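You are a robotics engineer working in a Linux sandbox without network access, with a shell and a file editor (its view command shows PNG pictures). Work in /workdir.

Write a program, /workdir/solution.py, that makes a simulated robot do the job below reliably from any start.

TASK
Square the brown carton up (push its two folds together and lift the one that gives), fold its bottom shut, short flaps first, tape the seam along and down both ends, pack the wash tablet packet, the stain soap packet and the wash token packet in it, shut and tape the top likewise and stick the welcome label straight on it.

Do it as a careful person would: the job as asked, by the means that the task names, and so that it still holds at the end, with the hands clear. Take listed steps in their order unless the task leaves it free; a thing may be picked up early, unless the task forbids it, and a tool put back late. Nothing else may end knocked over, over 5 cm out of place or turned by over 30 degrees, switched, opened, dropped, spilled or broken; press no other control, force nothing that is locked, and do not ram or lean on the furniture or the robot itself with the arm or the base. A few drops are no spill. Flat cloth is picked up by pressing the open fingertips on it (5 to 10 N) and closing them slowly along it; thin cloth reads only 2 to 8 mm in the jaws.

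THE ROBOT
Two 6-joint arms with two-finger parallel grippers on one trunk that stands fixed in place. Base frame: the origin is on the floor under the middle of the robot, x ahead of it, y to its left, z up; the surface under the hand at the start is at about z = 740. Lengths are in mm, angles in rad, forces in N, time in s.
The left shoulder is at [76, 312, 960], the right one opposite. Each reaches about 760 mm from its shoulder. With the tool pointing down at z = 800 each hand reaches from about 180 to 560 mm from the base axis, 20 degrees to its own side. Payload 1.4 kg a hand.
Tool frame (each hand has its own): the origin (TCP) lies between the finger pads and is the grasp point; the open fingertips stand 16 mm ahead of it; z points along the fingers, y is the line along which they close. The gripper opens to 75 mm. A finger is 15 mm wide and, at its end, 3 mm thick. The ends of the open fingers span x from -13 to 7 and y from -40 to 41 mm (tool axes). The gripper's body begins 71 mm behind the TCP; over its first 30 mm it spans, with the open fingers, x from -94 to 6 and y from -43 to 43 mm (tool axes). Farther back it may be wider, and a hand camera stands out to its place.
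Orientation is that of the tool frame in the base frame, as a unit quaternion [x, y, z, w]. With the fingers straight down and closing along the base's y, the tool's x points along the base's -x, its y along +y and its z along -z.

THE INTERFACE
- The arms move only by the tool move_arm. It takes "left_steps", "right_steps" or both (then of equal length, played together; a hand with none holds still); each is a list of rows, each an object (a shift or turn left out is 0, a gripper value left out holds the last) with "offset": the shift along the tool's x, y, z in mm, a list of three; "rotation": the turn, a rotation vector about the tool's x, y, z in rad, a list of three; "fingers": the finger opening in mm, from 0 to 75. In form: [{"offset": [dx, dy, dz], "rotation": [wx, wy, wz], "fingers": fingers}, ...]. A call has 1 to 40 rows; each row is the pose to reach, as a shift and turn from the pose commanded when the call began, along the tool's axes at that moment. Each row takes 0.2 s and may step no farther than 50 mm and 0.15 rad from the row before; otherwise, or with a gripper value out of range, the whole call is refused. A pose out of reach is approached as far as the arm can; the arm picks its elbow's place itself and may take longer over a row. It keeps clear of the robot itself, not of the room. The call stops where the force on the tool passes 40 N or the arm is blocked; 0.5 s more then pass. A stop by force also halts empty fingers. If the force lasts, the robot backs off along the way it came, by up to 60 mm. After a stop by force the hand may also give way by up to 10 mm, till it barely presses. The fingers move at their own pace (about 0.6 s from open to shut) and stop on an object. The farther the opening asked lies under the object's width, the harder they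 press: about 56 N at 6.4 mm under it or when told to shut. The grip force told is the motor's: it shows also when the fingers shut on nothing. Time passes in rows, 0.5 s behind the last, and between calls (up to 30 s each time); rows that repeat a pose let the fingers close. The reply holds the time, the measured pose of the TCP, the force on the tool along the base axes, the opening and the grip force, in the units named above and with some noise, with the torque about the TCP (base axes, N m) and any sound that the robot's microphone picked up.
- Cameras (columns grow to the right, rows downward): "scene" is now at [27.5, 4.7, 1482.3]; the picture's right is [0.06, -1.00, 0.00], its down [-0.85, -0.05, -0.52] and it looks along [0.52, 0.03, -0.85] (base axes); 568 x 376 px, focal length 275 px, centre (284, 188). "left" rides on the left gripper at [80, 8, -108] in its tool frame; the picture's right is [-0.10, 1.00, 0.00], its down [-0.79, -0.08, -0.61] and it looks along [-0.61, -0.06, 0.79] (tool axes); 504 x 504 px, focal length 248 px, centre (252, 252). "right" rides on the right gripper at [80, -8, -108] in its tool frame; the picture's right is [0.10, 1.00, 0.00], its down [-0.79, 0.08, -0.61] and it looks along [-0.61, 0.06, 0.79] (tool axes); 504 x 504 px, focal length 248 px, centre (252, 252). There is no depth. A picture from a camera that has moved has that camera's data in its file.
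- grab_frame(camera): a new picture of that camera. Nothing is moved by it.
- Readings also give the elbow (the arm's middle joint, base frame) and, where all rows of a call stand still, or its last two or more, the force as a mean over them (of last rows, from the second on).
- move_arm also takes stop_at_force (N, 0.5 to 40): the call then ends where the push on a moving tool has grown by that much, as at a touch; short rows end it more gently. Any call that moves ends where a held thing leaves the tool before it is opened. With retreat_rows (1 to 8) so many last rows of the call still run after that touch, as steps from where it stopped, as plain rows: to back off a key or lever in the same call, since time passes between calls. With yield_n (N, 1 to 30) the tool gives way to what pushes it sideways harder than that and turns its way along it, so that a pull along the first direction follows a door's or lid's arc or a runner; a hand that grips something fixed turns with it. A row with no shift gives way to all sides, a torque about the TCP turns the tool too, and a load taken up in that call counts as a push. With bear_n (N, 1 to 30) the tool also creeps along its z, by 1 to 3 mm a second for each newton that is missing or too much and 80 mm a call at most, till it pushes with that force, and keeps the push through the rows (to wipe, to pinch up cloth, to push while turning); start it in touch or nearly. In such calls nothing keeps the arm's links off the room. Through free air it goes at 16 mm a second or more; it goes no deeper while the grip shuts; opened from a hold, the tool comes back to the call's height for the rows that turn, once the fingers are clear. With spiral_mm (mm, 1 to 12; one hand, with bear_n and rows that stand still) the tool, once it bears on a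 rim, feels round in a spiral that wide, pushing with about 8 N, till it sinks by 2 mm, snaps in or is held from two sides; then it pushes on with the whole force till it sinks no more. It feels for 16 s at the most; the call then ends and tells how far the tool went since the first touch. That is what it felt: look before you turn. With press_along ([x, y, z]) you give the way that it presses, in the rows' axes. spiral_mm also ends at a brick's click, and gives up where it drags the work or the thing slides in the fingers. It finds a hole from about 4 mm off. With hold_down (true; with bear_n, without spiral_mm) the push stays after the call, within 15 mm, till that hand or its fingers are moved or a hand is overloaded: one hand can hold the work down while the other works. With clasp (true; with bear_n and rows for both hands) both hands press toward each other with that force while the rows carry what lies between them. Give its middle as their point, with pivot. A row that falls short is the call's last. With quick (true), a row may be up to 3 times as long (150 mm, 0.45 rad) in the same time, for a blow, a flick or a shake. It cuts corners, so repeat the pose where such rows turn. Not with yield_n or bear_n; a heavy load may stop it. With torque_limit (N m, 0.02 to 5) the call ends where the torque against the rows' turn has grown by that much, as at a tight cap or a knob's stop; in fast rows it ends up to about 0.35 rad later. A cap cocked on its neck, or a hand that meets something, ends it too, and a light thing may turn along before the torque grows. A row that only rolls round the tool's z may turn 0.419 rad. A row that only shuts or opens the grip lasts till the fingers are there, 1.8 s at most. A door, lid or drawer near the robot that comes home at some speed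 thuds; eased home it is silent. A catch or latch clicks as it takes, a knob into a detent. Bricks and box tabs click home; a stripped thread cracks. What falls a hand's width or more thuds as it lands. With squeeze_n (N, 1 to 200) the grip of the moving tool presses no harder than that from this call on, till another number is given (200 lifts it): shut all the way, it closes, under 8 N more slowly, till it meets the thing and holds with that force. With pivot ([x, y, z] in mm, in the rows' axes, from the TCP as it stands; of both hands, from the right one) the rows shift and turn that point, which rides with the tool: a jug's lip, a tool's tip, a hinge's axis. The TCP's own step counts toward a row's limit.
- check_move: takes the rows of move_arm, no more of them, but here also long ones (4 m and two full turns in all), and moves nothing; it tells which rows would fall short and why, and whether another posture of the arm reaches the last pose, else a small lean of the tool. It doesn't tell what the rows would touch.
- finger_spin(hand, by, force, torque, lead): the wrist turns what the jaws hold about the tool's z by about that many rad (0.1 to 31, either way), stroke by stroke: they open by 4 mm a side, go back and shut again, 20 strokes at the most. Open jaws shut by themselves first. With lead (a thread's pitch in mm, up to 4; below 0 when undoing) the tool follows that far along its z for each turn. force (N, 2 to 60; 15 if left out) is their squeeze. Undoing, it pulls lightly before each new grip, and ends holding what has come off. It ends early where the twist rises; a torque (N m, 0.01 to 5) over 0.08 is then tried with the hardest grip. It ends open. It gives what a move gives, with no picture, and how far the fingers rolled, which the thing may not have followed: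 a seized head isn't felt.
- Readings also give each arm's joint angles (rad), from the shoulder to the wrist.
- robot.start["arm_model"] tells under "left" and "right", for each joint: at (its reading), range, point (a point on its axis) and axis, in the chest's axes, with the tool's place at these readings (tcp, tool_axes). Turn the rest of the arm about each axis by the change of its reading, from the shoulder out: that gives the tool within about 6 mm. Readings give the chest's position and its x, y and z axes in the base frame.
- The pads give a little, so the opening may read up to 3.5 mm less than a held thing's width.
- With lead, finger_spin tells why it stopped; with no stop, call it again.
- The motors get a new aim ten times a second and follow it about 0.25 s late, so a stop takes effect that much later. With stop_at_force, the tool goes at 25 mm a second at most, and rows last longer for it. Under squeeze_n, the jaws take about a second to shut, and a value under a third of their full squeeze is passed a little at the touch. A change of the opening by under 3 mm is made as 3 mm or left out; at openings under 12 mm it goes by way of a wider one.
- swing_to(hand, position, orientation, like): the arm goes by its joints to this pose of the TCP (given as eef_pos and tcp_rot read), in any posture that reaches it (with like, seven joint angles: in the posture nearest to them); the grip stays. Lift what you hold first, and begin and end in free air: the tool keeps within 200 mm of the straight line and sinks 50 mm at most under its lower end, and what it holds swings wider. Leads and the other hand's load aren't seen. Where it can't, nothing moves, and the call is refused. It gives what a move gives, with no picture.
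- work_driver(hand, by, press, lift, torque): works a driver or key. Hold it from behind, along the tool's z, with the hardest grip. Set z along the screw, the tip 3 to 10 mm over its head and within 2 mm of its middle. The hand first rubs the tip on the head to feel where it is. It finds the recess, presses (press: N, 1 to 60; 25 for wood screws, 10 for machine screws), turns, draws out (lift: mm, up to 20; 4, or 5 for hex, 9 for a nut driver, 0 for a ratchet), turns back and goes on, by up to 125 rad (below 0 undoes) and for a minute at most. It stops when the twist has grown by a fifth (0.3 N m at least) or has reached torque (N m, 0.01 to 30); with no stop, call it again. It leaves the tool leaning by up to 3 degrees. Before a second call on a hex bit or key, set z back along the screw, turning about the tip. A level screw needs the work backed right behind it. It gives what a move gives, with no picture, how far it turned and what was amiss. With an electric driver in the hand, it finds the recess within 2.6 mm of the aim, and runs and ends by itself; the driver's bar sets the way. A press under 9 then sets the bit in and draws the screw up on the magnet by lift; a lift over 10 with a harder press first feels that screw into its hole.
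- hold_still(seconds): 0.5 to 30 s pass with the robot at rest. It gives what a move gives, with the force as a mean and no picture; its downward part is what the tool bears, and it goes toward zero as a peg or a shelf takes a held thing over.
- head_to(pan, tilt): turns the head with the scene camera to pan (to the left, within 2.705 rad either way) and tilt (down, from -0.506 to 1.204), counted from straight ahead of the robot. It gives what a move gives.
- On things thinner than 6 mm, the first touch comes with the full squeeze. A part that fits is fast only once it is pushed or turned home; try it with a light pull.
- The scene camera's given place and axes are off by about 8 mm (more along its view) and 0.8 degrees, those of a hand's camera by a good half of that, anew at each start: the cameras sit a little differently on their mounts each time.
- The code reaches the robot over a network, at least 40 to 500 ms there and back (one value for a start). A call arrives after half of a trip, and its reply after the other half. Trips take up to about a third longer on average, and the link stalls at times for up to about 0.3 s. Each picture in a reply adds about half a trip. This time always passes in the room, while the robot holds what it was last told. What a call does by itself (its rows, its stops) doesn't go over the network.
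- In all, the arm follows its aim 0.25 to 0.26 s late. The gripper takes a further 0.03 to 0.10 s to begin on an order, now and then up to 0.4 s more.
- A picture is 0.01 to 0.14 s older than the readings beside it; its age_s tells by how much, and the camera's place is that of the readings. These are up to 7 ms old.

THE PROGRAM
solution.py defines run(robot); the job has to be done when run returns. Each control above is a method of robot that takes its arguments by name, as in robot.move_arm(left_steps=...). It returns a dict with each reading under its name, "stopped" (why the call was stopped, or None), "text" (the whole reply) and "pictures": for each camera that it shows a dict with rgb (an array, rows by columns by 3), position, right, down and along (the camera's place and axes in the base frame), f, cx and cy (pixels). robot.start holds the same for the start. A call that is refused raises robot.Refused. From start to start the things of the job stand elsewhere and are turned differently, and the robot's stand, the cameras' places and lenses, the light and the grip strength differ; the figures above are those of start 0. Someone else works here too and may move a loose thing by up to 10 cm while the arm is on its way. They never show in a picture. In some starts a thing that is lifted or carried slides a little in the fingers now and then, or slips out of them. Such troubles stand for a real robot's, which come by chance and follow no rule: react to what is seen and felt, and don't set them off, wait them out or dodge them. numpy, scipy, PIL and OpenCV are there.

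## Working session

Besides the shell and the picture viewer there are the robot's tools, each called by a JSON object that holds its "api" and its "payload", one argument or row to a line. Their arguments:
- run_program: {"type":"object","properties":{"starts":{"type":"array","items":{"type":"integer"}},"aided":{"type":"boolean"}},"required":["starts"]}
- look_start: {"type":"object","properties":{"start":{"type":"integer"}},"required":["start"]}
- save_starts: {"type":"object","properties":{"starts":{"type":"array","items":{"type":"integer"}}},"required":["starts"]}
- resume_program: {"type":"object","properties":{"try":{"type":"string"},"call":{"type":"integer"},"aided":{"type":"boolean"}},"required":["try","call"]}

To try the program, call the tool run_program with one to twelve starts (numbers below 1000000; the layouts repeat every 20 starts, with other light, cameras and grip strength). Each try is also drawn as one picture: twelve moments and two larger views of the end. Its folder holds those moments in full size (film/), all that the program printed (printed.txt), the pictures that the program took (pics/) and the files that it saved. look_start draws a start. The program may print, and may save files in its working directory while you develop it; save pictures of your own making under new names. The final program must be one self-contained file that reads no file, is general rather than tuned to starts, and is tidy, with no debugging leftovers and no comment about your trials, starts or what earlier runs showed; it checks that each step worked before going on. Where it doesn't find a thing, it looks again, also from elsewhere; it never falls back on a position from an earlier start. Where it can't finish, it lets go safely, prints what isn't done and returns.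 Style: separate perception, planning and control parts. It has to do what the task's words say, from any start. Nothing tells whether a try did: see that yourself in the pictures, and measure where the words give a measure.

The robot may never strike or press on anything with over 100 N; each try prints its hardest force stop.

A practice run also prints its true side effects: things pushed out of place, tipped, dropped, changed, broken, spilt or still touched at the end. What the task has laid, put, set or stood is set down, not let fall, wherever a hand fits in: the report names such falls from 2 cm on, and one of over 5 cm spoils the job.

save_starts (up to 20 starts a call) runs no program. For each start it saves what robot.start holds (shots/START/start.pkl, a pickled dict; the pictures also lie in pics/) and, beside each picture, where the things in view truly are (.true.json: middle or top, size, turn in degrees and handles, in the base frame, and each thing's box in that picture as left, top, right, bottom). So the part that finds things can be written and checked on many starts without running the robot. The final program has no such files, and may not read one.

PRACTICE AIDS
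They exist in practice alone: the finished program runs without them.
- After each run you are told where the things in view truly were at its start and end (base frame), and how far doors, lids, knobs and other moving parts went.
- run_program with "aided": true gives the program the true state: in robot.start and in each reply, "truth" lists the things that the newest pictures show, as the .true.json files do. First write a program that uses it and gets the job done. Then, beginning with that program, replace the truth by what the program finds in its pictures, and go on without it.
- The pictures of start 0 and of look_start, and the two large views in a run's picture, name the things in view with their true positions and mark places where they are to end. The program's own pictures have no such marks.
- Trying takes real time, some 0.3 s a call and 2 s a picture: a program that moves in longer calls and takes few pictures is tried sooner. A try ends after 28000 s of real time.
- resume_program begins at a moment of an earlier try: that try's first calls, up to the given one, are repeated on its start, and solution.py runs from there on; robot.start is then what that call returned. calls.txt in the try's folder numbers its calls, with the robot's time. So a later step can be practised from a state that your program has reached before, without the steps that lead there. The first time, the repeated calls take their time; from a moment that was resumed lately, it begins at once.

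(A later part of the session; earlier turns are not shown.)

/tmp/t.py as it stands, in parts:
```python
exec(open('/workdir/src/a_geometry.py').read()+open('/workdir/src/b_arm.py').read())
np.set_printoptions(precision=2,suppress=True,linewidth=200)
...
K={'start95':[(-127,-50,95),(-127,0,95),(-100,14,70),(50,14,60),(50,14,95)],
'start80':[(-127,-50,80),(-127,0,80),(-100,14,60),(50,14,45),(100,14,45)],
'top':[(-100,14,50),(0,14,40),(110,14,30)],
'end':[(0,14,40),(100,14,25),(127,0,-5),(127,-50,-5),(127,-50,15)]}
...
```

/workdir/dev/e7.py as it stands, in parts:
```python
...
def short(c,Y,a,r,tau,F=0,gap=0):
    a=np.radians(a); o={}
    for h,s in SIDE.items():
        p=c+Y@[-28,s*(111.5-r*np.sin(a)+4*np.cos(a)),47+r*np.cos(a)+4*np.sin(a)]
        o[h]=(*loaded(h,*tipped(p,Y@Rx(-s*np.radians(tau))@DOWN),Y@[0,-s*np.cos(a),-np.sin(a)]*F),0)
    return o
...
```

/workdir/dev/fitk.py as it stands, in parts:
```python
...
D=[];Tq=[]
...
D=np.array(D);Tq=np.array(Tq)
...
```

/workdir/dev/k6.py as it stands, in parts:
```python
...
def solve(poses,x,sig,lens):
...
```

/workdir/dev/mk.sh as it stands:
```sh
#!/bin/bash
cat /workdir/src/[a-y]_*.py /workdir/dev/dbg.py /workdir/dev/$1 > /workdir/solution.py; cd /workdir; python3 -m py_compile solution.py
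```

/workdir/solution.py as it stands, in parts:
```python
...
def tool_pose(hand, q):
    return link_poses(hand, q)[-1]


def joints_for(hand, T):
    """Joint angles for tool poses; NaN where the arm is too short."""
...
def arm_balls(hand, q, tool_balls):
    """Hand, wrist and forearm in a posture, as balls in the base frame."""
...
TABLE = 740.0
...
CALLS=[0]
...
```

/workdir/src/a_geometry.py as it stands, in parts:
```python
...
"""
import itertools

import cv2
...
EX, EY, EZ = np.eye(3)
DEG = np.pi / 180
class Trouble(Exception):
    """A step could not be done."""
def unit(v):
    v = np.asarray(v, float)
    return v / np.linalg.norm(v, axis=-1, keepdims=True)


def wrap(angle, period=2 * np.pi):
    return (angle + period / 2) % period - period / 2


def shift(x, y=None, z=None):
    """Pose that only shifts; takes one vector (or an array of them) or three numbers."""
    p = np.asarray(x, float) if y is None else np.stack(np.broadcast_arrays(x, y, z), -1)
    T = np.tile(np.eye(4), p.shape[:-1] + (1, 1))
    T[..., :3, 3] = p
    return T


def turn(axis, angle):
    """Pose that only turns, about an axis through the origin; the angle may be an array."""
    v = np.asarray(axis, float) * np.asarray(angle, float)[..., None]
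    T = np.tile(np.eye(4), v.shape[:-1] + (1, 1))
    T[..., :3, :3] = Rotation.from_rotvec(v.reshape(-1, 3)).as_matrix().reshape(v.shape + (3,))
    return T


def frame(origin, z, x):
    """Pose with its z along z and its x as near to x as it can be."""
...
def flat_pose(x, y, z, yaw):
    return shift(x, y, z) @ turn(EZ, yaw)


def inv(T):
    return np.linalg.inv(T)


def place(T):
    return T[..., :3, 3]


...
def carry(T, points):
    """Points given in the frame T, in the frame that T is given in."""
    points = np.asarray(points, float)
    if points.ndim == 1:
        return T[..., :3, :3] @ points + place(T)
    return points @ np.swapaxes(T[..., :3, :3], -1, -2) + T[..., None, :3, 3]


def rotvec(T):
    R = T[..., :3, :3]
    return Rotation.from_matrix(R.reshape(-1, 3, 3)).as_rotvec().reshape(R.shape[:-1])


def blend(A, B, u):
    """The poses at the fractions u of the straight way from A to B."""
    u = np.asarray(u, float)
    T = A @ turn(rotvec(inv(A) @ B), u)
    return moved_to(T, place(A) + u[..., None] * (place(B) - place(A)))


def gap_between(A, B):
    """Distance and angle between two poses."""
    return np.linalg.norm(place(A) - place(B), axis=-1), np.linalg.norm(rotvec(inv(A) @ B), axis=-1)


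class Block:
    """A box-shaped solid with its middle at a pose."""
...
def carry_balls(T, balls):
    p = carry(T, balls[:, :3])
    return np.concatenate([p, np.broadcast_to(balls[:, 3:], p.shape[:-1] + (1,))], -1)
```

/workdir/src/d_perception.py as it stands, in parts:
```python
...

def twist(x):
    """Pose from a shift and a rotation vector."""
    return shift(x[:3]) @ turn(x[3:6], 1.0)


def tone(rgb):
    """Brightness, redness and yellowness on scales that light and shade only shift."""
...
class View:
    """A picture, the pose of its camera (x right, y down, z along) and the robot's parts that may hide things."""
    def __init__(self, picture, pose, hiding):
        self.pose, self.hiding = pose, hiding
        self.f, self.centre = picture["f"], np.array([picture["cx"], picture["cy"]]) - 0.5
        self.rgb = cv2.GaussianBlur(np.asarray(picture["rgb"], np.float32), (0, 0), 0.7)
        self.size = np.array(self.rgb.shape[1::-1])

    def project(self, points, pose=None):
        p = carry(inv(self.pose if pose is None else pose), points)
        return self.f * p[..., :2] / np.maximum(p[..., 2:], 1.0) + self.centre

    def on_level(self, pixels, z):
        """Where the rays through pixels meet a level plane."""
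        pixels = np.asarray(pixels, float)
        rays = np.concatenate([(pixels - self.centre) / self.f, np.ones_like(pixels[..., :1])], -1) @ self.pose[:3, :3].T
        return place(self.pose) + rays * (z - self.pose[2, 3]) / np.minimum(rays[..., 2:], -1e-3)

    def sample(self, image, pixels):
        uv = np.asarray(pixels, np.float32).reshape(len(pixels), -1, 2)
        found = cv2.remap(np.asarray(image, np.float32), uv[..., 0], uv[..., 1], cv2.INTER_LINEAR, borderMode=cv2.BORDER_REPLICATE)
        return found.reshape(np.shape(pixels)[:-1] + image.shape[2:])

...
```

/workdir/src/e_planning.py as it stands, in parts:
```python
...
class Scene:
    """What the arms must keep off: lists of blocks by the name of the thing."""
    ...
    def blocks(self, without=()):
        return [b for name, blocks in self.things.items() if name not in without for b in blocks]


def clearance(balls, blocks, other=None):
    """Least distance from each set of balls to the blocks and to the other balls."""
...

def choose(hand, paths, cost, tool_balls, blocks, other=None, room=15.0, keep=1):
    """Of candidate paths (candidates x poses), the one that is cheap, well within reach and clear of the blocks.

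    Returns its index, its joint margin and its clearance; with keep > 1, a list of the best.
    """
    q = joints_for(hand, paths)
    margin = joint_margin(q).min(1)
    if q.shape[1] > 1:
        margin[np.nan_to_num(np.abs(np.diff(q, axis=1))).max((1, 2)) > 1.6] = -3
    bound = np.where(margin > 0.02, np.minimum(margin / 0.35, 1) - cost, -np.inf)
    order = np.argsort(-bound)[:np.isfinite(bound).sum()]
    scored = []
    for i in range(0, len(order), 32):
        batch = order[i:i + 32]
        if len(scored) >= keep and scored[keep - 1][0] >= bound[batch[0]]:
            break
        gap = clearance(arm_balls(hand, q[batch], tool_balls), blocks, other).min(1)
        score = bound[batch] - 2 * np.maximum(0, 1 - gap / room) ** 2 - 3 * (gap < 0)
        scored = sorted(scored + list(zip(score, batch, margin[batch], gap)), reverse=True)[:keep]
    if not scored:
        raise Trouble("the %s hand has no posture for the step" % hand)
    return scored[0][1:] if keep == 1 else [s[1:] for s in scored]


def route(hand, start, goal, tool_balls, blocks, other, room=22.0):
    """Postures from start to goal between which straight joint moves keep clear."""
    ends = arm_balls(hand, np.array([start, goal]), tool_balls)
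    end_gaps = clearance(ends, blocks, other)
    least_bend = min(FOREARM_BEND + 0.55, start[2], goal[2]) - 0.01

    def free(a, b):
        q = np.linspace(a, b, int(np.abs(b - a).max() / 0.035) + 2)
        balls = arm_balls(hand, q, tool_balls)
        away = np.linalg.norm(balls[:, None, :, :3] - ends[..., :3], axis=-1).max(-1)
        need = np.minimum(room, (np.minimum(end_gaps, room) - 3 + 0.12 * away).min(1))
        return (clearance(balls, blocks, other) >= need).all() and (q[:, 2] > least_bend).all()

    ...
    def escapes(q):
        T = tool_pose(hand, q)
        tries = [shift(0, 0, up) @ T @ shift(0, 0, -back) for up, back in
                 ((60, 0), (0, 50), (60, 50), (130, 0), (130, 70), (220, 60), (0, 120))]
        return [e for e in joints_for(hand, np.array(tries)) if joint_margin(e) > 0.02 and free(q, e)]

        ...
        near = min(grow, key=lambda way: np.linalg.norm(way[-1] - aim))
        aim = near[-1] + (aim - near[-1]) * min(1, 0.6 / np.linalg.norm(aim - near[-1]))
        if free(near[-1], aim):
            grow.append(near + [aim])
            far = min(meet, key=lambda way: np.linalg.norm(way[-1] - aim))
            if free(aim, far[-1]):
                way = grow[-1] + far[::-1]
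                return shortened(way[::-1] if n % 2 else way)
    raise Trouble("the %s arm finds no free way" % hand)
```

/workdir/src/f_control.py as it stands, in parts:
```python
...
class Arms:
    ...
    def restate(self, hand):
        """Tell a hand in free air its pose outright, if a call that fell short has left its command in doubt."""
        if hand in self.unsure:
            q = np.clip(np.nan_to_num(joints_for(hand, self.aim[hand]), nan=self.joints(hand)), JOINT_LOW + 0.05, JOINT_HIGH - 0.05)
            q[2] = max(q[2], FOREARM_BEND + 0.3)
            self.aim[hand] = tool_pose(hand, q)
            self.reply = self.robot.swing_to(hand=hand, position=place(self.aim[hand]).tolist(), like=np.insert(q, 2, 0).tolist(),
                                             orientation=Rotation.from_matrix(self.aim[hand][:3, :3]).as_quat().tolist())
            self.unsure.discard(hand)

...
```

View /tmp/a.png

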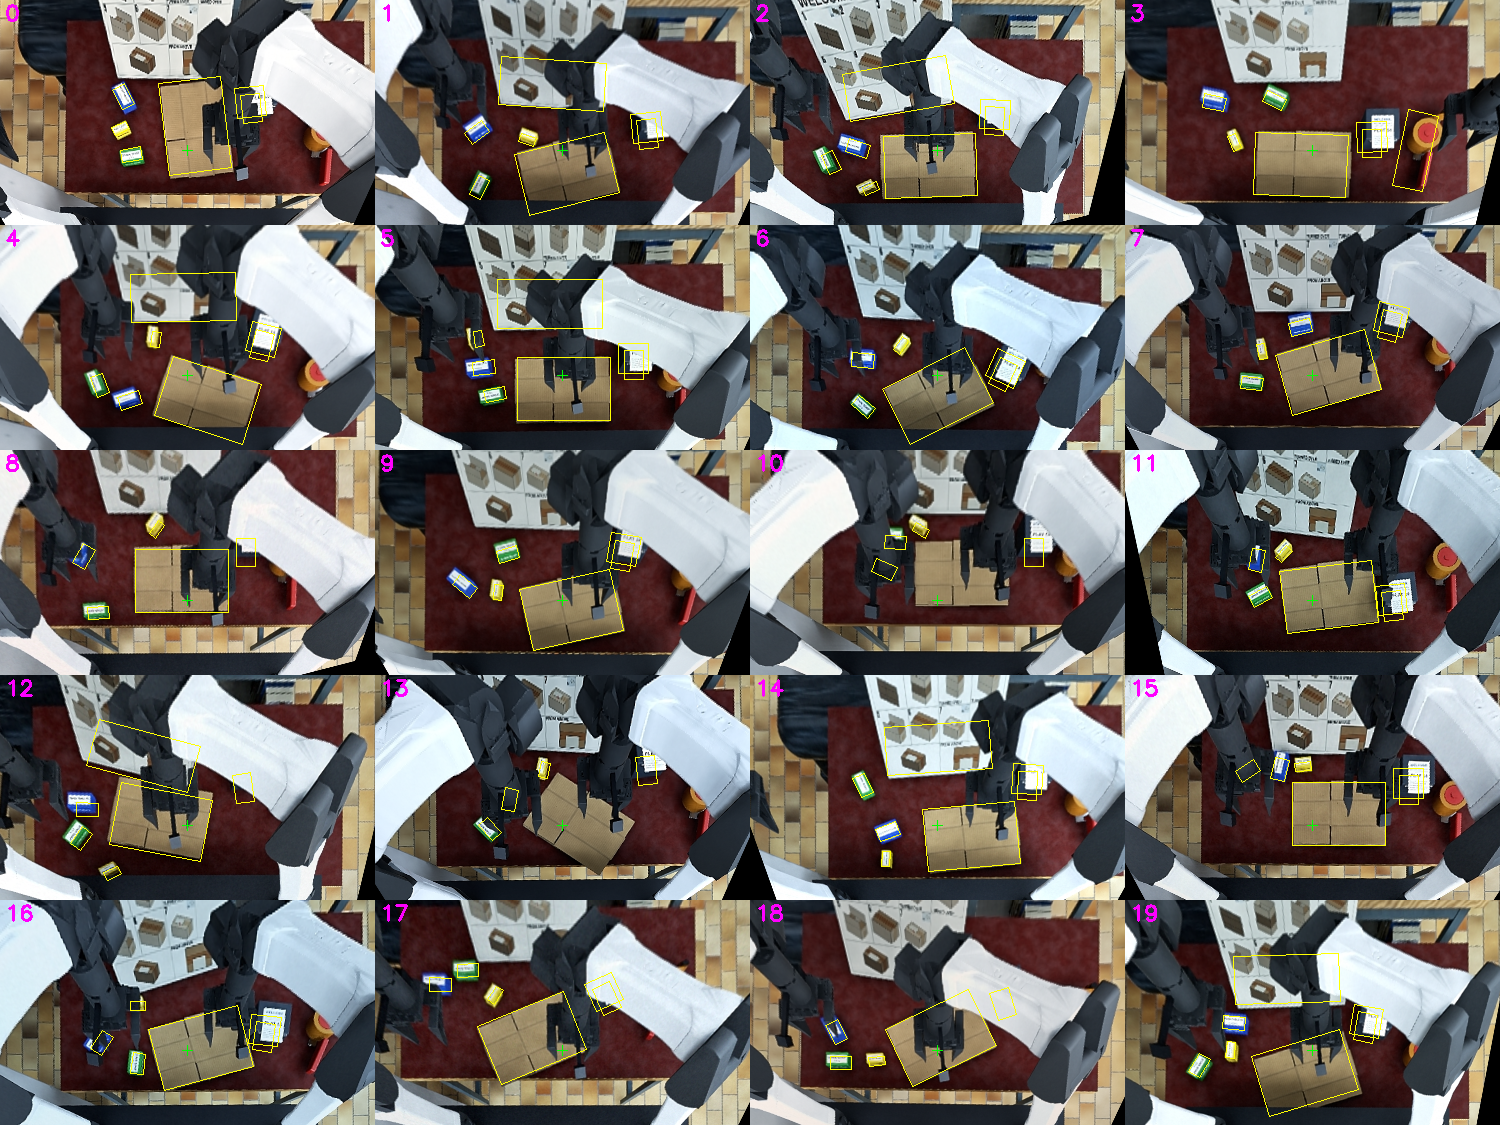

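```bash
cd /workdir; mkdir -p dev/old; cp -r src dev/old/; mv dev/e?.py dev/x?.py dev/y0.py dev/lib?.py dev/dbg.py dev/k?.py dev/fitk.py dev/kin0.py dev/q.py dev/t.py dev/old/
python3 - <<'E'
f='/workdir/src/a_geometry.py'; s=open(f).read()
s=s.replace('''def inv(T):''','''def twist(x):
    """Pose from a shift and a rotation vector."""
    return shift(x[:3]) @ turn(x[3:6], 1.0)


def inv(T):''').replace("import itertools\n","import copy\nimport itertools\n")
open(f,'w').write(s)
f='/workdir/src/d_perception.py'; s=open(f).read()
s=s.replace('''def twist(x):
    """Pose from a shift and a rotation vector."""
    return shift(x[:3]) @ turn(x[3:6], 1.0)


''','')
open('/workdir/src/d_outlines.py','w').write(s)
E
rm src/d_perception.py; mv src/e_planning.py src/h_planning.py; mv src/f_control.py src/m_control.py
cat > src/b_arm.py <<'E'
# ======================================================================================================================
# Models: the arms
# ======================================================================================================================

DOWN = turn(EY, np.pi)
TIP = shift(0, 0, 16)                       # the fingertips in the tool frame
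WRIST = np.array([-44, 0, -166.3])          # where the last two axes meet, in the tool frame
UPPER_ARM, FOREARM, FOREARM_BEND, WRIST_LINK = 264.0, np.hypot(245, 60), np.arctan2(60, 245), 74.0
JOINT_LOW = np.array([-2.583, -1.536, 0.035, -1.536, 0.035, -2.059])
JOINT_HIGH = np.array([3.019, 2.059, 3.054, 1.536, 3.107, 2.059])
JOINT_STIFFNESS = np.array([80, 80, 80, 10, 10, 10]) * 1000.0      # N mm / rad
OPEN = 75.0


def joint_margin(q):
    """How far (rad) a posture is from the joints' stops and from the stretched elbow; negative if beyond."""
    return np.minimum(np.minimum(q - JOINT_LOW, JOINT_HIGH - q).min(-1), (q[..., 2] - FOREARM_BEND - 0.25) / 2)


def finger_balls(opening):
    """Points on the two wedge-shaped fingers, in the tool frame."""
    level, back, thick = [-45, -42, -32, -27, -20, -5, 16], [-98, -98, -68, -58, -45, -28, -7], [36, 34, 28, 25, 20, 10, 3]
    rows = []
    for z in (16, 8, 0, -8, -17, -26, -34, -42):
        x0, t = np.interp(z, level, back), np.interp(z, level, thick)
        for x in np.linspace(x0, 7, int((7 - x0) / 20) + 2):
            rows += [(x, s * (opening / 2 + y), z, 0) for s in (-1, 1) for y in ((0, t) if opening > 8 else (t,))]
    return np.array(rows)


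class Arm:
    """One arm: where its links lie for given joint readings, and what is known of its present state."""

    def __init__(self, name):
        self.name, self.side = name, 1 if name == "left" else -1
        self.base, self.zero = shift(60, 300 * self.side, 960), np.zeros(6)     # zero: true joint angles less readings
        self.camera = np.eye(4)                                                 # the hand's camera in the tool frame
        self.q, self.width, self.load = np.zeros(6), OPEN, np.zeros((0, 4))     # load: what it holds, as balls
        self.other = None

    def links(self, q):
        """Frames at the six joints and at the TCP."""
        s, q = self.side, np.moveaxis(q + self.zero, -1, 0)
        steps = [self.base @ turn(EZ, -s * q[0]), shift(20, 0, 0) @ turn(EY, q[1]),
                 shift(0, 0, UPPER_ARM) @ turn(EY, q[2] - np.pi / 2), shift(245, 0, 60) @ turn(EY, q[3] - np.pi / 2),
                 shift(0, 0, -WRIST_LINK) @ turn(EX, s * (q[4] - np.pi / 2)), turn(EZ, s * q[5]), DOWN @ shift(-WRIST)]
        return list(itertools.accumulate(steps, np.matmul))

    def pose(self, q=None):
        return self.links(self.q if q is None else q)[-1]

    def tip(self):
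        return place(self.pose() @ TIP)

    def joints(self, T):
        """Joint readings for tool poses; the elbow is stretched where the arm is too short."""
        T = inv(self.base) @ T
        w = carry(T, WRIST)
        azimuth = np.arctan2(w[..., 1], w[..., 0])
        R = turn(EZ, -azimuth) @ T @ DOWN
        sway = np.arcsin(np.clip(-R[..., 1, 2], -1, 1))
        pitch, roll = np.arctan2(R[..., 0, 2], R[..., 2, 2]), np.arctan2(R[..., 1, 0], R[..., 1, 1])
        out = np.hypot(w[..., 0], w[..., 1]) - 20 + WRIST_LINK * np.sin(pitch)
        up = w[..., 2] + WRIST_LINK * np.cos(pitch)
        bend = np.arccos(np.clip((out ** 2 + up ** 2 - UPPER_ARM ** 2 - FOREARM ** 2) / (2 * UPPER_ARM * FOREARM), -1, 1))
        shoulder = np.arctan2(out, up) - np.arctan2(FOREARM * np.sin(bend), UPPER_ARM + FOREARM * np.cos(bend))
        elbow, s = bend + FOREARM_BEND, self.side
        return np.stack([-s * azimuth, shoulder, elbow, wrap(pitch + np.pi - shoulder - elbow),
                         s * sway + np.pi / 2, s * roll], -1) - self.zero

    def margin(self, T):
        return joint_margin(self.joints(T))

    def strain(self, q, force, at):
        """By how much the soft joints give while the tool point `at` exerts the force."""
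        links, s = self.links(q), self.side
        axes = np.stack([L[..., :3, :3] @ a for L, a in zip(links, [-s * EZ, EY, EY, EY, s * EX, s * EZ])], -2)
        levers = carry(links[6], at)[..., None, :] - np.stack([place(L) for L in links[:6]], -2)
        return np.sum(axes * np.cross(levers, np.asarray(force, float)[..., None, :]), -1) / JOINT_STIFFNESS

    def pressing(self, T, force, at=place(TIP)):
        """The command under which the arm rests at T while its tool point `at` exerts the force."""
        q = self.joints(T)
        return self.pose(q + self.strain(q, force, at))

    def hand_balls(self, opening=None):
        """Fingers, rack, motor, camera and load as rows of x, y, z, radius in the tool frame."""
        opening = self.width if opening is None else opening
        half = 31 + 0.375 * opening
        rack = [(x, y, -58, 16) for x in np.linspace(-82, -9, 4) for y in np.linspace(-half, half, 5)]
        body = [(x, y, -86, 16) for x in (-78, -44, -10) for y in (-26, 0, 26)]
        motor = [(-44, 0, z, 31) for z in np.linspace(-100, -170, 4)]
        camera = [(x, 8 * self.side, z, r) for x, z, r in ((84, -120, 22), (56, -112, 14), (32, -104, 14), (10, -100, 14))]
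        return np.r_[finger_balls(opening), rack + body + motor + camera, self.load]

    def balls(self, q=None, hand=None):
        """Hand, wrist and forearm in a posture, as balls in the base frame."""
        links = self.links(self.q if q is None else q)
        forearm = np.array([(x, 0, 60 * min(1, x / 70), 36) for x in (0, 60, 120, 180, 245)])
        wrist = np.array([(0, 0, 0, 42), (35, 0, -40, 34), (50, 0, -74, 33), (78, 0, -74, 33)], float)
        return np.concatenate([carry_balls(links[6], self.hand_balls() if hand is None else hand),
                               carry_balls(links[3], wrist), carry_balls(links[2], forearm)], -2)

    def hiding(self):
        """Balls that cover all of the arm that may be in a camera's way."""
        links, balls = self.links(self.q), self.balls()
        upper = np.array([(0, 0, z, 44) for z in np.linspace(-20, UPPER_ARM, 8)])
        fore = np.array([(x, 0, 60 * min(1, x / 70), 40) for x in (30, 90, 150, 210)])
        balls[:, 3] = np.maximum(balls[:, 3] + 4, 11)
        return np.r_[balls, carry_balls(links[1], upper), carry_balls(links[2], fore)]


E
cat > src/e_calibration.py <<'E'
# ======================================================================================================================
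# Perception: calibrating arms and cameras against each other
# ======================================================================================================================

FINGER_APEX = np.array([[5.0, -39, 16], [5.0, 39, 16]])     # the corners of the open fingers that the camera sees uppermost
ARM_DOUBT = np.r_[12, 8, 5, 0.01, 0.012, 0.002, 0.02, 0.03, 0.04, 0.07, 0.04, 0.07, 4, 4, 4, 0.008, 0.008, 0.008]
SCENE_DOUBT = np.r_[8, 8, 12, 0.015, 0.015, 0.015]


def told_pose(picture):
    return frame(picture["position"], np.array(picture["along"], float), np.array(picture["right"], float))


def adjusted(arm, errors):
    """The arm with other numbers for its base, its joints' zeros and its camera."""
    arm = copy.copy(arm)
    arm.base, arm.zero, arm.camera = arm.base @ twist(errors[:6]), arm.zero + errors[6:12], arm.camera @ twist(errors[12:])
    return arm


def features(view):
    """Rays (camera frame) and descriptors of the distinctive spots of a picture, leaving out the robot."""
    grey = cv2.cvtColor(view.raw, cv2.COLOR_RGB2GRAY)
    spots, words = cv2.SIFT_create(1500, contrastThreshold=0.02, enable_precise_upscale=True).detectAndCompute(
        grey, np.uint8(~view.hidden()))
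    if len(spots) < 2:
        return np.zeros((2, 3)), np.zeros((2, 128))
    return view.rays(np.array([s.pt for s in spots])), np.sqrt(words / words.sum(1, keepdims=True))


def shared_spots(views):
    """For every spot that two views have in common: the two views' numbers and the two rays."""
    found, rows = [features(view) for view in views], []
    for i, j in itertools.combinations(range(len(views)), 2):
        if np.linalg.norm(place(views[i].pose) - place(views[j].pose)) > 50:
            alike = found[i][1] @ found[j][1].T
            second, first = np.sqrt(np.maximum(2 - 2 * np.partition(alike, -2, 1)[:, -2:], 0)).T
            mate = alike.argmax(1)
            for k in np.flatnonzero((first < 0.75 * second) & (alike.argmax(0)[mate] == np.arange(len(mate)))):
                rows.append((i, j, found[i][0][k], found[j][0][mate[k]]))
    return [np.array(column) for column in zip(*rows)]


def finger_apexes(views, arm):
    """Pixels of the open fingers' ends: they stay put and grey while the coloured background changes."""
    colourful = np.sort([np.ptp(view.rgb, axis=-1) for view in views], 0)[len(views) // 2:].mean(0)
    expected = views[0].project(FINGER_APEX, arm.camera)
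    found = []
    for u, v in expected.round().astype(int):
        patch = cv2.resize(colourful[v - 30:v + 31, u - 28:u + 29], None, fx=4, fy=4, interpolation=cv2.INTER_LINEAR)
        parts, _ = ndimage.label(patch < (np.percentile(patch[-20:], 10) + np.median(patch[:60])) / 2)
        rows, columns = np.nonzero(parts == np.bincount(parts[-1], minlength=2)[1:].argmax() + 1)
        top = rows.min() if len(rows) else 0
        found.append(np.array([columns[rows < top + 16].mean() if len(rows) else 0, top]) / 4 - 0.4 + [u - 28, v - 30])
    return np.array(found)


def calibrate(scene_views, hand_views, postures):
    """Errors of the scene camera and of each arm that make the rays to all shared spots meet.

    `hand_views` and `postures` are lists by arm. Also returns the share of the spots that agree with the result.
    """
    arms = list(hand_views)
    views = scene_views + [view for arm in arms for view in hand_views[arm]]
    i, j, ray_i, ray_j = shared_spots(views)
    apexes = [finger_apexes(hand_views[arm], arm) for arm in arms]
    doubt = np.r_[SCENE_DOUBT, ARM_DOUBT, ARM_DOUBT]

    def misses(x):
        trial = [adjusted(arm, errors) for arm, errors in zip(arms, np.reshape(x[6:], (2, -1)))]
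        poses = np.concatenate([[view.pose @ twist(x[:6]) for view in scene_views]]
                               + [new.pose(np.array(postures[arm])) @ new.camera for arm, new in zip(arms, trial)])
        a, b = np.einsum("nij,nj->ni", poses[i, :3, :3], ray_i), np.einsum("nij,nj->ni", poses[j, :3, :3], ray_j)
        between = unit(place(poses[j]) - place(poses[i]))
        skew = np.sum(np.cross(between, unit(a)) * unit(b), 1)
        lever = np.hypot(np.linalg.norm(np.cross(between, unit(a)), axis=1), np.linalg.norm(np.cross(between, unit(b)), axis=1))
        tips = [views[-1].project(FINGER_APEX, new.camera) - seen for new, seen in zip(trial, apexes)]
        return np.r_[views[-1].f * skew / lever, np.ravel(tips)]

    x, trust = np.zeros(len(doubt)), np.r_[np.full(len(i), 0.05), np.full(8, TIPW)]
    for scale in (25, 15, 10, 6, 4, 2.5, 1.5, 1, 0.7, 0.5, 0.5, 0.5, 0.5):
        miss = misses(x * doubt)
        J = np.array([(misses((x + dx) * doubt) - miss) / 1e-3 for dx in 1e-3 * np.eye(len(x))]).T
        weight = trust / (np.r_[np.full(len(i), scale), np.full(8, max(scale, 1.5))] ** 2 + miss ** 2)
        x = x - np.linalg.solve(J.T * weight @ J + np.eye(len(x)), J.T @ (weight * miss) + x)
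    x = x * doubt
    return twist(x[:6]), dict(zip(arms, np.reshape(x[6:], (2, -1)))), np.mean(np.abs(miss) < 1.5)


TIPW = 0.0
E
python3 - <<'E'
f='/workdir/src/d_outlines.py'; s=open(f).read()
s=s.replace('''        self.rgb = cv2.GaussianBlur(np.asarray(picture["rgb"], np.float32), (0, 0), 0.7)
''','''        self.raw = np.ascontiguousarray(picture["rgb"], np.uint8)
        self.rgb = cv2.GaussianBlur(self.raw.astype(np.float32), (0, 0), 0.7)
''')
a=s.index("    def on_level"); b=s.index("    def sample")
s=s[:a]+'''    def rays(self, pixels):
        pixels = np.asarray(pixels, float)
        return np.concatenate([(pixels - self.centre) / self.f, np.ones_like(pixels[..., :1])], -1)

    def on_level(self, pixels, z):
        """Where the rays through pixels meet a level plane."""
        rays = self.rays(pixels) @ self.pose[:3, :3].T
        return place(self.pose) + rays * (z - self.pose[2, 3]) / np.minimum(rays[..., 2:], -1e-3)

    def hidden(self):
        """Mask of the pixels that the robot may cover."""
        mask = np.zeros(self.size[::-1], np.uint8)
        p = carry(inv(self.pose), self.hiding[:, :3])
        for pixel, ball, radius in zip(self.project(self.hiding[:, :3]), p, self.hiding[:, 3]):
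            if ball[2] > radius and np.abs(pixel).max() < 2000:
                size = self.f * radius / ball[2] * (np.linalg.norm(ball) / ball[2]) ** 0.5
                cv2.circle(mask, pixel.round().astype(int).tolist(), int(size), 1, -1)
        return mask > 0

'''+s[b:]
s=s.replace('''        self.pose, self.hiding = pose, hiding
''','''        self.pose = pose
        self.hiding = hiding[np.linalg.norm(hiding[:, :3] - place(pose), axis=1) > hiding[:, 3] + 25]
''')
open(f,'w').write(s)
f='/workdir/src/h_planning.py'; s=open(f).read()
for a,b in [("def choose(hand, paths, cost, tool_balls,","def choose(arm, paths, cost, hand,"),("joints_for(hand, paths)","arm.joints(paths)"),
 ("np.nan_to_num(np.abs(np.diff(q, axis=1))).max","np.abs(np.diff(q, axis=1)).max"),("arm_balls(hand, q[batch], tool_balls)","arm.balls(q[batch], hand)"),
 ('step" % hand','step" % arm.name'),("def route(hand, start, goal, tool_balls,","def route(arm, start, goal, hand,"),("arm_balls(hand, np.array([start, goal]), tool_balls)","arm.balls(np.array([start, goal]), hand)"),
 ("arm_balls(hand, q, tool_balls)","arm.balls(q, hand)"),("tool_pose(hand, q)","arm.pose(q)"),("joints_for(hand, np.array(tries))","arm.joints(np.array(tries))"),('way" % hand','way" % arm.name')]:
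    assert a in s,a; s=s.replace(a,b)
s+='''def rest_pose(arm):
    """Where a hand waits: beside the work and out of the scene camera's way."""
    return arm.pose(np.array([-0.85, -0.1, 1.65, 1.0, np.pi / 2, -0.3]) - arm.zero)


def view_axis(arm):
    """The middle of that part of a hand's picture which the fingers leave free, as a frame in the tool frame."""
    return arm.camera @ turn(EX, 22 * DEG)


def survey_postures(arm, scene, count=10):
    """Postures that differ as much as they can while the hand's camera looks at the table's middle."""
    q = np.random.default_rng(1).uniform([-0.3, -0.6, 0.9, -1.0, 0.6, -1.8], [1.3, 1.0, 2.4, 1.35, 2.55, 1.8], (6000, 6))
    eyes = arm.pose(q) @ view_axis(arm)
    sight = np.array([500, 50 * arm.side, TABLE]) - place(eyes)
    far = np.linalg.norm(sight, axis=1)
    q = q[(np.sum(sight * eyes[:, :3, 2], 1) > 0.93 * far) & (far > 230) & (far < 480) & (-sight[:, 2] > 0.45 * far)]
    q = q[clearance(arm.balls(q), scene.blocks(), arm.other.balls()) > 65]
    picked = [q[np.linalg.norm(q - q.mean(0), axis=1).argmin()]]
    while len(picked) < count:
        picked.append(q[np.linalg.norm(q[:, None] - picked, axis=-1).min(1).argmax()])
    return sorted(picked, key=lambda posture: -posture[5] * arm.side)


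'''
open(f,'w').write(s)
E
cat > src/m_control.py <<'E'
# ======================================================================================================================
# Control
# ======================================================================================================================


class Control:
    """Moves the two arms and takes pictures. Poses are true ones; the robot is told them in its own terms."""

    def __init__(self, robot, scene):
        self.robot, self.scene = robot, scene
        self.left, self.right = self.arms = Arm("left"), Arm("right")
        self.left.other, self.right.other = self.right, self.left
        self.nominal = {arm: Arm(arm.name) for arm in self.arms}    # the arms as the robot believes them to be
        self.scene_camera = np.eye(4)                               # true pose of the scene camera from its told pose
        self.halted, self.sounds, self.unsure = None, [], set()     # unsure: arms whose command is known only roughly
        self.note(robot.start)
        self.told = {arm: self.read_joints(arm) for arm in self.arms}       # the postures last commanded
        for arm, nominal in self.nominal.items():
            arm.camera = nominal.camera = inv(nominal.pose(self.told[arm])) @ told_pose(robot.start["pictures"][arm.name])

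    def note(self, reply):
        self.reply = reply
        self.sounds += [str(value) for key, value in reply.items() if "sound" in key]
        for arm in self.arms:
            arm.q, arm.width = self.read_joints(arm), reply[arm.name + "_width"]

    def read_joints(self, arm):
        T = shift(self.reply[arm.name + "_eef_pos"])
        T[:3, :3] = Rotation.from_quat(self.reply[arm.name + "_tcp_rot"]).as_matrix()
        return self.nominal[arm].joints(T)

    def aim(self, arm):
        return arm.pose(self.told[arm])

    def view(self, arm=None):
        """A new picture of a hand's camera, or of the scene camera."""
        name = arm.name if arm else "scene"
        picture = self.robot.grab_frame(camera=name)["pictures"][name]
        pose = told_pose(picture) @ self.scene_camera
        if arm:
            arm.q = self.nominal[arm].joints(told_pose(picture) @ inv(self.nominal[arm].camera))
            pose = arm.pose() @ arm.camera
        return View(picture, pose, np.concatenate([a.hiding() for a in self.arms]))

    def play(self, rows, fingers=None, **options):
        """Send rows of poses ({arm: poses}, of equal length). False if the robot halted on the way.

        `fingers` gives for an arm an opening, or a first and a last one.
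        """
        postures = {arm: arm.joints(poses) for arm, poses in rows.items()}
        count = len(next(iter(rows.values())))
        for first in range(0, count, 40):
            steps = {}
            for arm, q in postures.items():
                relative = inv(self.nominal[arm].pose(self.told[arm])) @ self.nominal[arm].pose(q[first:first + 40])
                steps[arm.name + "_steps"] = [dict(offset=p.tolist(), rotation=w.tolist())
                                              for p, w in zip(place(relative), rotvec(relative))]
                if fingers and arm in fingers:
                    ramp = np.linspace(*np.broadcast_to(fingers[arm], 2), count + 1)[1 + first:]
                    for row, opening in zip(steps[arm.name + "_steps"], ramp):
                        row["fingers"] = float(opening)
            strain = {arm: self.told[arm] - arm.q for arm in rows}
            self.note(self.robot.move_arm(**steps, **options))
            self.halted = self.reply["stopped"] or next((key for key in self.reply if "out of reach" in key), None)
            if self.reply["stopped"]:
                self.told.update({arm: arm.q for arm in rows})
            elif self.halted:
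                self.told.update({arm: arm.q + strain[arm] for arm in rows})
                self.unsure |= set(rows)
            if self.halted:
                return False
            self.told.update({arm: q[first:first + 40][-1] for arm, q in postures.items()})
        return True

    def follow(self, paths, step=20.0, spin=0.1, fingers=None, rest=0, **options):
        """Go straight from pose to pose ({arm: pose or poses}), the hands in step with each other."""
        paths = {arm: np.r_[self.aim(arm)[None], np.reshape(path, (-1, 4, 4))] for arm, path in paths.items()}
        gaps = [gap_between(path[:-1], path[1:]) for path in paths.values()]
        time = np.r_[0, np.cumsum(np.max([np.maximum(d / step, a / spin) for d, a in gaps], 0) + 1e-6)]
        long = np.flatnonzero(np.diff(time) > 1)
        corners = np.unique(np.r_[0, long, long + 1, len(time) - 1])
        ticks = np.concatenate([np.linspace(time[a], time[b], int(np.ceil(time[b] - time[a])) + 1)[1:]
                                for a, b in zip(corners, corners[1:])] + [[time[-1]] * rest])
        at = np.interp(ticks, time, np.arange(len(time)))
        leg = np.minimum(at.astype(int), len(time) - 2)
        return self.play({arm: blend(path[leg], path[leg + 1], at - leg) for arm, path in paths.items()}, fingers, **options)

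    def grip(self, arm, opening, **options):
        self.play({arm: self.aim(arm)[None]}, {arm: opening}, **options)
        return arm.width

    def restate(self, arm):
        """Tell a hand in free air its pose outright, if a call that fell short has left its command in doubt."""
        if arm in self.unsure:
            q = np.clip(self.told[arm], JOINT_LOW + 0.05, JOINT_HIGH - 0.05)
            q[2] = max(q[2], FOREARM_BEND + 0.3)
            self.told[arm], T = q, self.nominal[arm].pose(q)
            self.note(self.robot.swing_to(hand=arm.name, position=place(T).tolist(), like=np.insert(q, 2, 0).tolist(),
                                          orientation=Rotation.from_matrix(T[:3, :3]).as_quat().tolist()))
            self.unsure.discard(arm)

    def travel(self, arm, goal, opening=None, without=(), step=40.0):
        """Bring a hand to a pose through free air, round whatever is in the way."""
        q = arm.joints(goal)
        if joint_margin(q) < -0.02:
            raise Trouble("a place is out of the %s hand's reach" % arm.name)
        hand = arm.hand_balls() if opening is None else np.r_[arm.hand_balls(max(opening, arm.width)), finger_balls(min(opening, arm.width))]
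        for room in (22, 35, 50):
            self.restate(arm)
            way = route(arm, arm.q, q, hand, self.scene.blocks(without), arm.other.balls(), room)
            postures = [np.linspace(a, b, int(np.abs(b - a).max() / 0.05) + 2)[1:] for a, b in zip(way, way[1:])]
            if self.follow({arm: arm.pose(np.concatenate(postures))}, step, 0.13 * step / 40, None if opening is None else {arm: opening}):
                return
        raise Trouble("the %s arm was stopped on its way: %s" % (arm.name, self.halted))

    def corrected(self, arm, goal, gain=1.0):
        """The command that should bring a hand to a pose under the load that it bears now."""
        q = self.told[arm] + gain * (arm.joints(goal) - arm.q)
        q[2] = max(q[2], FOREARM_BEND + 0.15)
        return arm.pose(np.clip(q, JOINT_LOW + 0.01, JOINT_HIGH - 0.01))

    def lag(self, arm):
        return np.linalg.norm(place(self.aim(arm) @ TIP) - arm.tip())

    def settle(self, goals, within=1.5):
        """Take up the sag and friction of the joints, so that the hands reach the given poses."""
        for _ in range(3):
            if all(np.linalg.norm(place(T @ TIP) - arm.tip()) < within for arm, T in goals.items()):
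                break
            self.follow({arm: self.corrected(arm, T) for arm, T in goals.items()})

    def trace(self, paths, hold=None, stride=12.0, limit=75.0, point=place(TIP)):
        """Make the hands keep to their paths against a load, each step starting from where they have truly got.

        Hands in `hold` are kept at a pose meanwhile. Returns the way that is left when the load stops them.
        """
        dense = {arm: np.concatenate([blend(a, b, np.linspace(0, 1, 20)) for a, b in zip(path, path[1:])])
                 for arm, path in paths.items()}
        spots = {arm: carry(path, point) for arm, path in dense.items()}
        way = np.r_[0, np.cumsum(np.max([np.linalg.norm(np.diff(p, axis=0), axis=1) for p in spots.values()], 0))]
        done = 0.0
        for _ in range(int(way[-1] / stride) * 2 + 8):
            window = np.flatnonzero((way >= done - stride) & (way <= done + 3 * stride))
            done = min(way[window[np.linalg.norm(p[window] - carry(arm.pose(), point), axis=1).argmin()]]
                       for arm, p in spots.items())
            if done > way[-1] - 3 or max(self.lag(arm) for arm in paths) > limit:
                break
            ahead = np.searchsorted(way, min(done + stride, way[-1]) - 1e-6)
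            goals = {arm: path[ahead] for arm, path in dense.items()} | (hold or {})
            self.follow({arm: self.corrected(arm, T) for arm, T in goals.items()}, step=7)
        return way[-1] - done


E
cat > dev/dbg.py <<'E'
# ---------------- development aids ----------------
import pickle,glob,sys,os,time
np.set_printoptions(precision=1,suppress=True,linewidth=220)
_LOG=[]; CALLS=[0]; STATE={}; DRY=[False]
def log(*a):
    if not _LOG: _LOG.append(open('log.txt','w') if not DRY[0] else sys.stdout)
    _LOG[0].write(' '.join(str(x) for x in a)+'\n'); _LOG[0].flush()
_play=Control.play
def _logged(s,rows,fingers=None,**o):
    n=len(s.sounds); ok=_play(s,rows,fingers,**o)
    if not DRY[0] or os.environ.get('V'):
      for a in rows:
        log('   #%d t%.0f'%(CALLS[0],s.reply['time']),a.name[0],a.tip().round().astype(int),'lag',(a.tip()-place(rows[a][-1]@TIP)).round().astype(int),'F',np.round(s.reply[a.name+'_ft_force']).astype(int),'w',a.width,'m%.2f'%joint_margin(a.q),s.halted or '',*s.sounds[n:])
    if s.halted: log('   HALT',s.halted,s.reply.get(s.halted,''))
    return ok
Control.play=_logged
def tdict(tr): return {t['name'].replace('brown carton ','').replace('brown ',''):t for t in tr}
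class Spy:
    def __init__(s,robot): s._r=robot; s.start=robot.start; s.Refused=robot.Refused; s.truth={}; s.known={}; s.take(robot.start)
    def take(s,r): s.truth=tdict(r.get('truth',[])); s.known.update(s.truth); s.last=r
    def __getattr__(s,n):
        f=getattr(s._r,n)
        def g(**k):
            r=f(**k); CALLS[0]+=1; s.take(r); return r
        return g
def carton_from_truth(t,Wd=90):
    for n,k in(('left wall',0),('right wall',0),('back wall',1)):
        if n in t: Wd=180-t[n]['now'] if k else t[n]['now']; break
    fl={n:v['now'] for n,v in t.items() if 'flap' in n}
    c,s=75*np.cos(np.radians(Wd)),75*np.sin(np.radians(Wd)); K=np.array([[-110-c,s,0],[110-c,s,0],[110+c,-s,0],[-110+c,-s,0]]); a_=[];b_=[]
    for i,w in enumerate(['front','right','back','left']):
        a,b=K[i],K[(i+1)%4]; n=np.cross(EZ,unit(b-a)); m=(a+b)/2+1.5*n; h=46.7 if i%2 else 50.7
        k='carton' if i==0 else w+' wall'
        if k in t: a_.append(m); b_.append(t[k]['centre'])
        for e,en in((1,'top'),(-1,'bottom')):
            k=f'{w} {en} flap'
            if k in t:
                an=np.radians(fl[k]); pv=m+e*h*EZ; a_+=[pv,pv+38.2*(e*EZ*np.cos(an)-n*np.sin(an))]; b_+=[t[k]['pivot'],t[k]['centre']]
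    if len(a_)<4: return None,Wd,fl
    a_=np.array(a_);b_=np.array(b_); R=Rotation.align_vectors(b_-b_.mean(0),a_-a_.mean(0))[0].as_matrix(); T=shift(b_.mean(0)-R@a_.mean(0)); T[:3,:3]=R
    return T,Wd,fl
def true_pose(v): return flat_pose(*v['centre'],v['yaw']*DEG)
class Fake:
    """kinematic stand-in for dry runs"""
    class Refused(Exception): pass
    def __init__(s,start):
        s.A={h:Arm(h) for h in('left','right')}; s.P={h:s.A[h].pose(np.delete(start[h+'_joint angles'],2)) for h in s.A}; s.w={h:start[h+'_width'] for h in s.A}; s.t=0; s.start=start; s.pics=start['pictures']
        s.M={h:inv(s.P[h])@told_pose(s.pics[h]) for h in s.A}
    def reply(s):
        r=dict(time=s.t,stopped=None,text='',pictures={'scene':s.pics['scene']})
        for h in s.A:
            C=s.P[h]@s.M[h]; r['pictures'][h]=dict(s.pics[h],position=place(C),right=C[:3,0],down=C[:3,1],along=C[:3,2])
            r.update({h+'_eef_pos':place(s.P[h]),h+'_tcp_rot':Rotation.from_matrix(s.P[h][:3,:3]).as_quat(),h+'_width':s.w[h],h+'_ft_force':np.zeros(3),h+'_finger_force':0})
        return r
    def move_arm(s,**k):
        for h in s.A:
            rows=k.get(h+'_steps')
            if not rows: continue
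            P=np.array([s.P[h]]+[s.P[h]@shift(r['offset'])@turn(r['rotation'],1.) for r in rows]); d,a=gap_between(P[:-1],P[1:])
            assert d.max()<=50 and a.max()<=.15,(d.max(),a.max())
            m=s.A[h].margin(P[1:])
            if m.min()<-.03: log('   !! margin',h,m.min().round(2),s.A[h].joints(P[1:])[m.argmin()].round(2).tolist(),sys._getframe(5).f_code.co_name,sys._getframe(5).f_lineno)
            s.P[h]=P[-1]; s.w[h]=rows[-1].get('fingers',s.w[h]); n=len(rows)
        s.t+=.2*n+.6; return s.reply()
    def grab_frame(s,camera): return s.reply()
    def hold_still(s,seconds): return s.reply()
    def head_to(s,**k): return s.reply()
def shot(st): return pickle.load(open(f'/workdir/shots/{st}/start.pkl','rb'))
E
cat > dev/x1.py <<'E'
def run(robot):
    robot=Spy(robot); S=Scene(); C=Control(robot,S); D=[]
    S.things['unknown']=[Block(shift(600,0,780),(800,1400,80)),Block(shift(800,100,870),(460,700,280))]
    for a in C.arms: C.travel(a,rest_pose(a),OPEN)
    C.note(robot.head_to(pan=0,tilt=1.05))
    def shoot(a=None):
        v=C.view(a); D.append(dict(cam=a.name if a else 'scene',pic=robot.last['pictures'][a.name if a else 'scene'],q={b.name:b.q for b in C.arms}))
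    shoot()
    for a in C.arms:
        for q in survey_postures(a,S): C.travel(a,a.pose(q)); shoot(a)
        C.travel(a,rest_pose(a))
    shoot()
    pickle.dump(dict(shots=D,truth=robot.known,mount={a.name:a.camera for a in C.arms}),open('data.pkl','wb'))
if __name__=='__main__':
    DRY[0]=True; os.environ['V']='1'; run(Fake(shot(8)))
E
python3 - <<'E'
f='/workdir/src/a_geometry.py'; s=open(f).read()
s=s.replace('''    """The poses at the fractions u of the straight way from A to B."""
    u = np.asarray(u, float)
    T = A @ turn(rotvec(inv(A) @ B), u)''','''    """The poses at the fractions u of the straight way from A to B."""
    u = np.asarray(u, float)
    T = A @ turn(rotvec(inv(A) @ B), u)''')
open(f,'w').write(s)
E
cd dev; ./mk.sh x1.py; cd /tmp; time python3 /workdir/solution.py
```

```text
   #1 t2 l [ 278  568 1052] lag [0 0 0] F [0 0 0] w 75.0 m0.54 
   #2 t6 r [ 277 -568 1052] lag [-1  0  0] F [0 0 0] w 75.0 m0.54 
   #5 t10 l [ 343 -107  972] lag [0 0 0] F [0 0 0] w 75.0 m0.28 
   #7 t12 l [312  49 923] lag [0 0 0] F [0 0 0] w 75.0 m0.39 
   #9 t15 l [388 235 923] lag [0 0 0] F [0 0 0] w 75.0 m0.36 
   #11 t19 l [380 -47 963] lag [0 0 0] F [0 0 0] w 75.0 m0.24 
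   #13 t21 l [ 297   95 1004] lag [0 0 0] F [0 0 0] w 75.0 m0.47 
   #15 t23 l [314 -52 941] lag [0 0 0] F [0 0 0] w 75.0 m0.32 
   #17 t27 l [384 264 945] lag [0 0 0] F [0 0 0] w 75.0 m0.79 
   #19 t30 l [337  45 958] lag [0 0 0] F [0 0 0] w 75.0 m0.60 
   #21 t32 l [435  57 923] lag [0 0 0] F [0 0 0] w 75.0 m0.44 
   #23 t34 l [426 166 986] lag [0 0 0] F [0 0 0] w 75.0 m0.34 
   #25 t39 l [ 278  568 1052] lag [0 0 0] F [0 0 0] w 75.0 m0.54 
   #26 t43 r [ 426 -166  986] lag [0 0 0] F [0 0 0] w 75.0 m0.34 
   #28 t46 r [ 469 -306  972] lag [-1 -1  0] F [0 0 0] w 75.0 m0.39 
   #30 t49 r [337 -45 958] lag [0 0 0] F [0 0 0] w 75.0 m0.60 
   #32 t53 r [ 383 -265  945] lag [-1  0  0] F [0 0 0] w 75.0 m0.79 
   #34 t56 r [314  52 941] lag [0 0 0] F [0 0 0] w 75.0 m0.31 
   #36 t59 r [ 297  -95 1004] lag [0 0 0] F [0 0 0] w 75.0 m0.47 
   #38 t60 r [380  46 963] lag [0 0 0] F [0 0 0] w 75.0 m0.24 
   #40 t64 r [ 387 -235  923] lag [-1  0  0] F [0 0 0] w 75.0 m0.36 
   #42 t67 r [312 -49 923] lag [0 0 0] F [0 0 0] w 75.0 m0.39 
   #44 t69 r [344 106 971] lag [0 0 0] F [0 0 0] w 75.0 m0.28 
   #46 t73 r [ 277 -568 1052] lag [-1  0  0] F [0 0 0] w 75.0 m0.54 
real	0m1.289s
user	0m1.120s
sys	0m0.225s
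```

```bash
cd /workdir/dev; python3 - <<'E'
f='/workdir/src/m_control.py'; s=open(f).read()
s=s.replace('''        self.halted, self.sounds, self.unsure = None, [], set()     # unsure: arms whose command is known only roughly
''','''        self.unsure = set(self.arms)                                # arms whose command is known only roughly
        self.halted, self.sounds = None, []
''')
open(f,'w').write(s)
s=open('dbg.py').read()
s=s.replace('''    def grab_frame(s,camera)''','''    def swing_to(s,hand,position,orientation,like):
        s.P[hand]=shift(position); s.P[hand][:3,:3]=Rotation.from_quat(orientation).as_matrix(); return s.reply()
    def grab_frame(s,camera)''')
open('dbg.py','w').write(s)
E
./mk.sh x1.py; cd /tmp; python3 /workdir/solution.py | tail -2
```

```text
   #46 t69 r [344 107 971] lag [0 0 0] F [0 0 0] w 75.0 m0.28 
   #48 t73 r [ 278 -568 1052] lag [0 0 0] F [0 0 0] w 75.0 m0.54 
```

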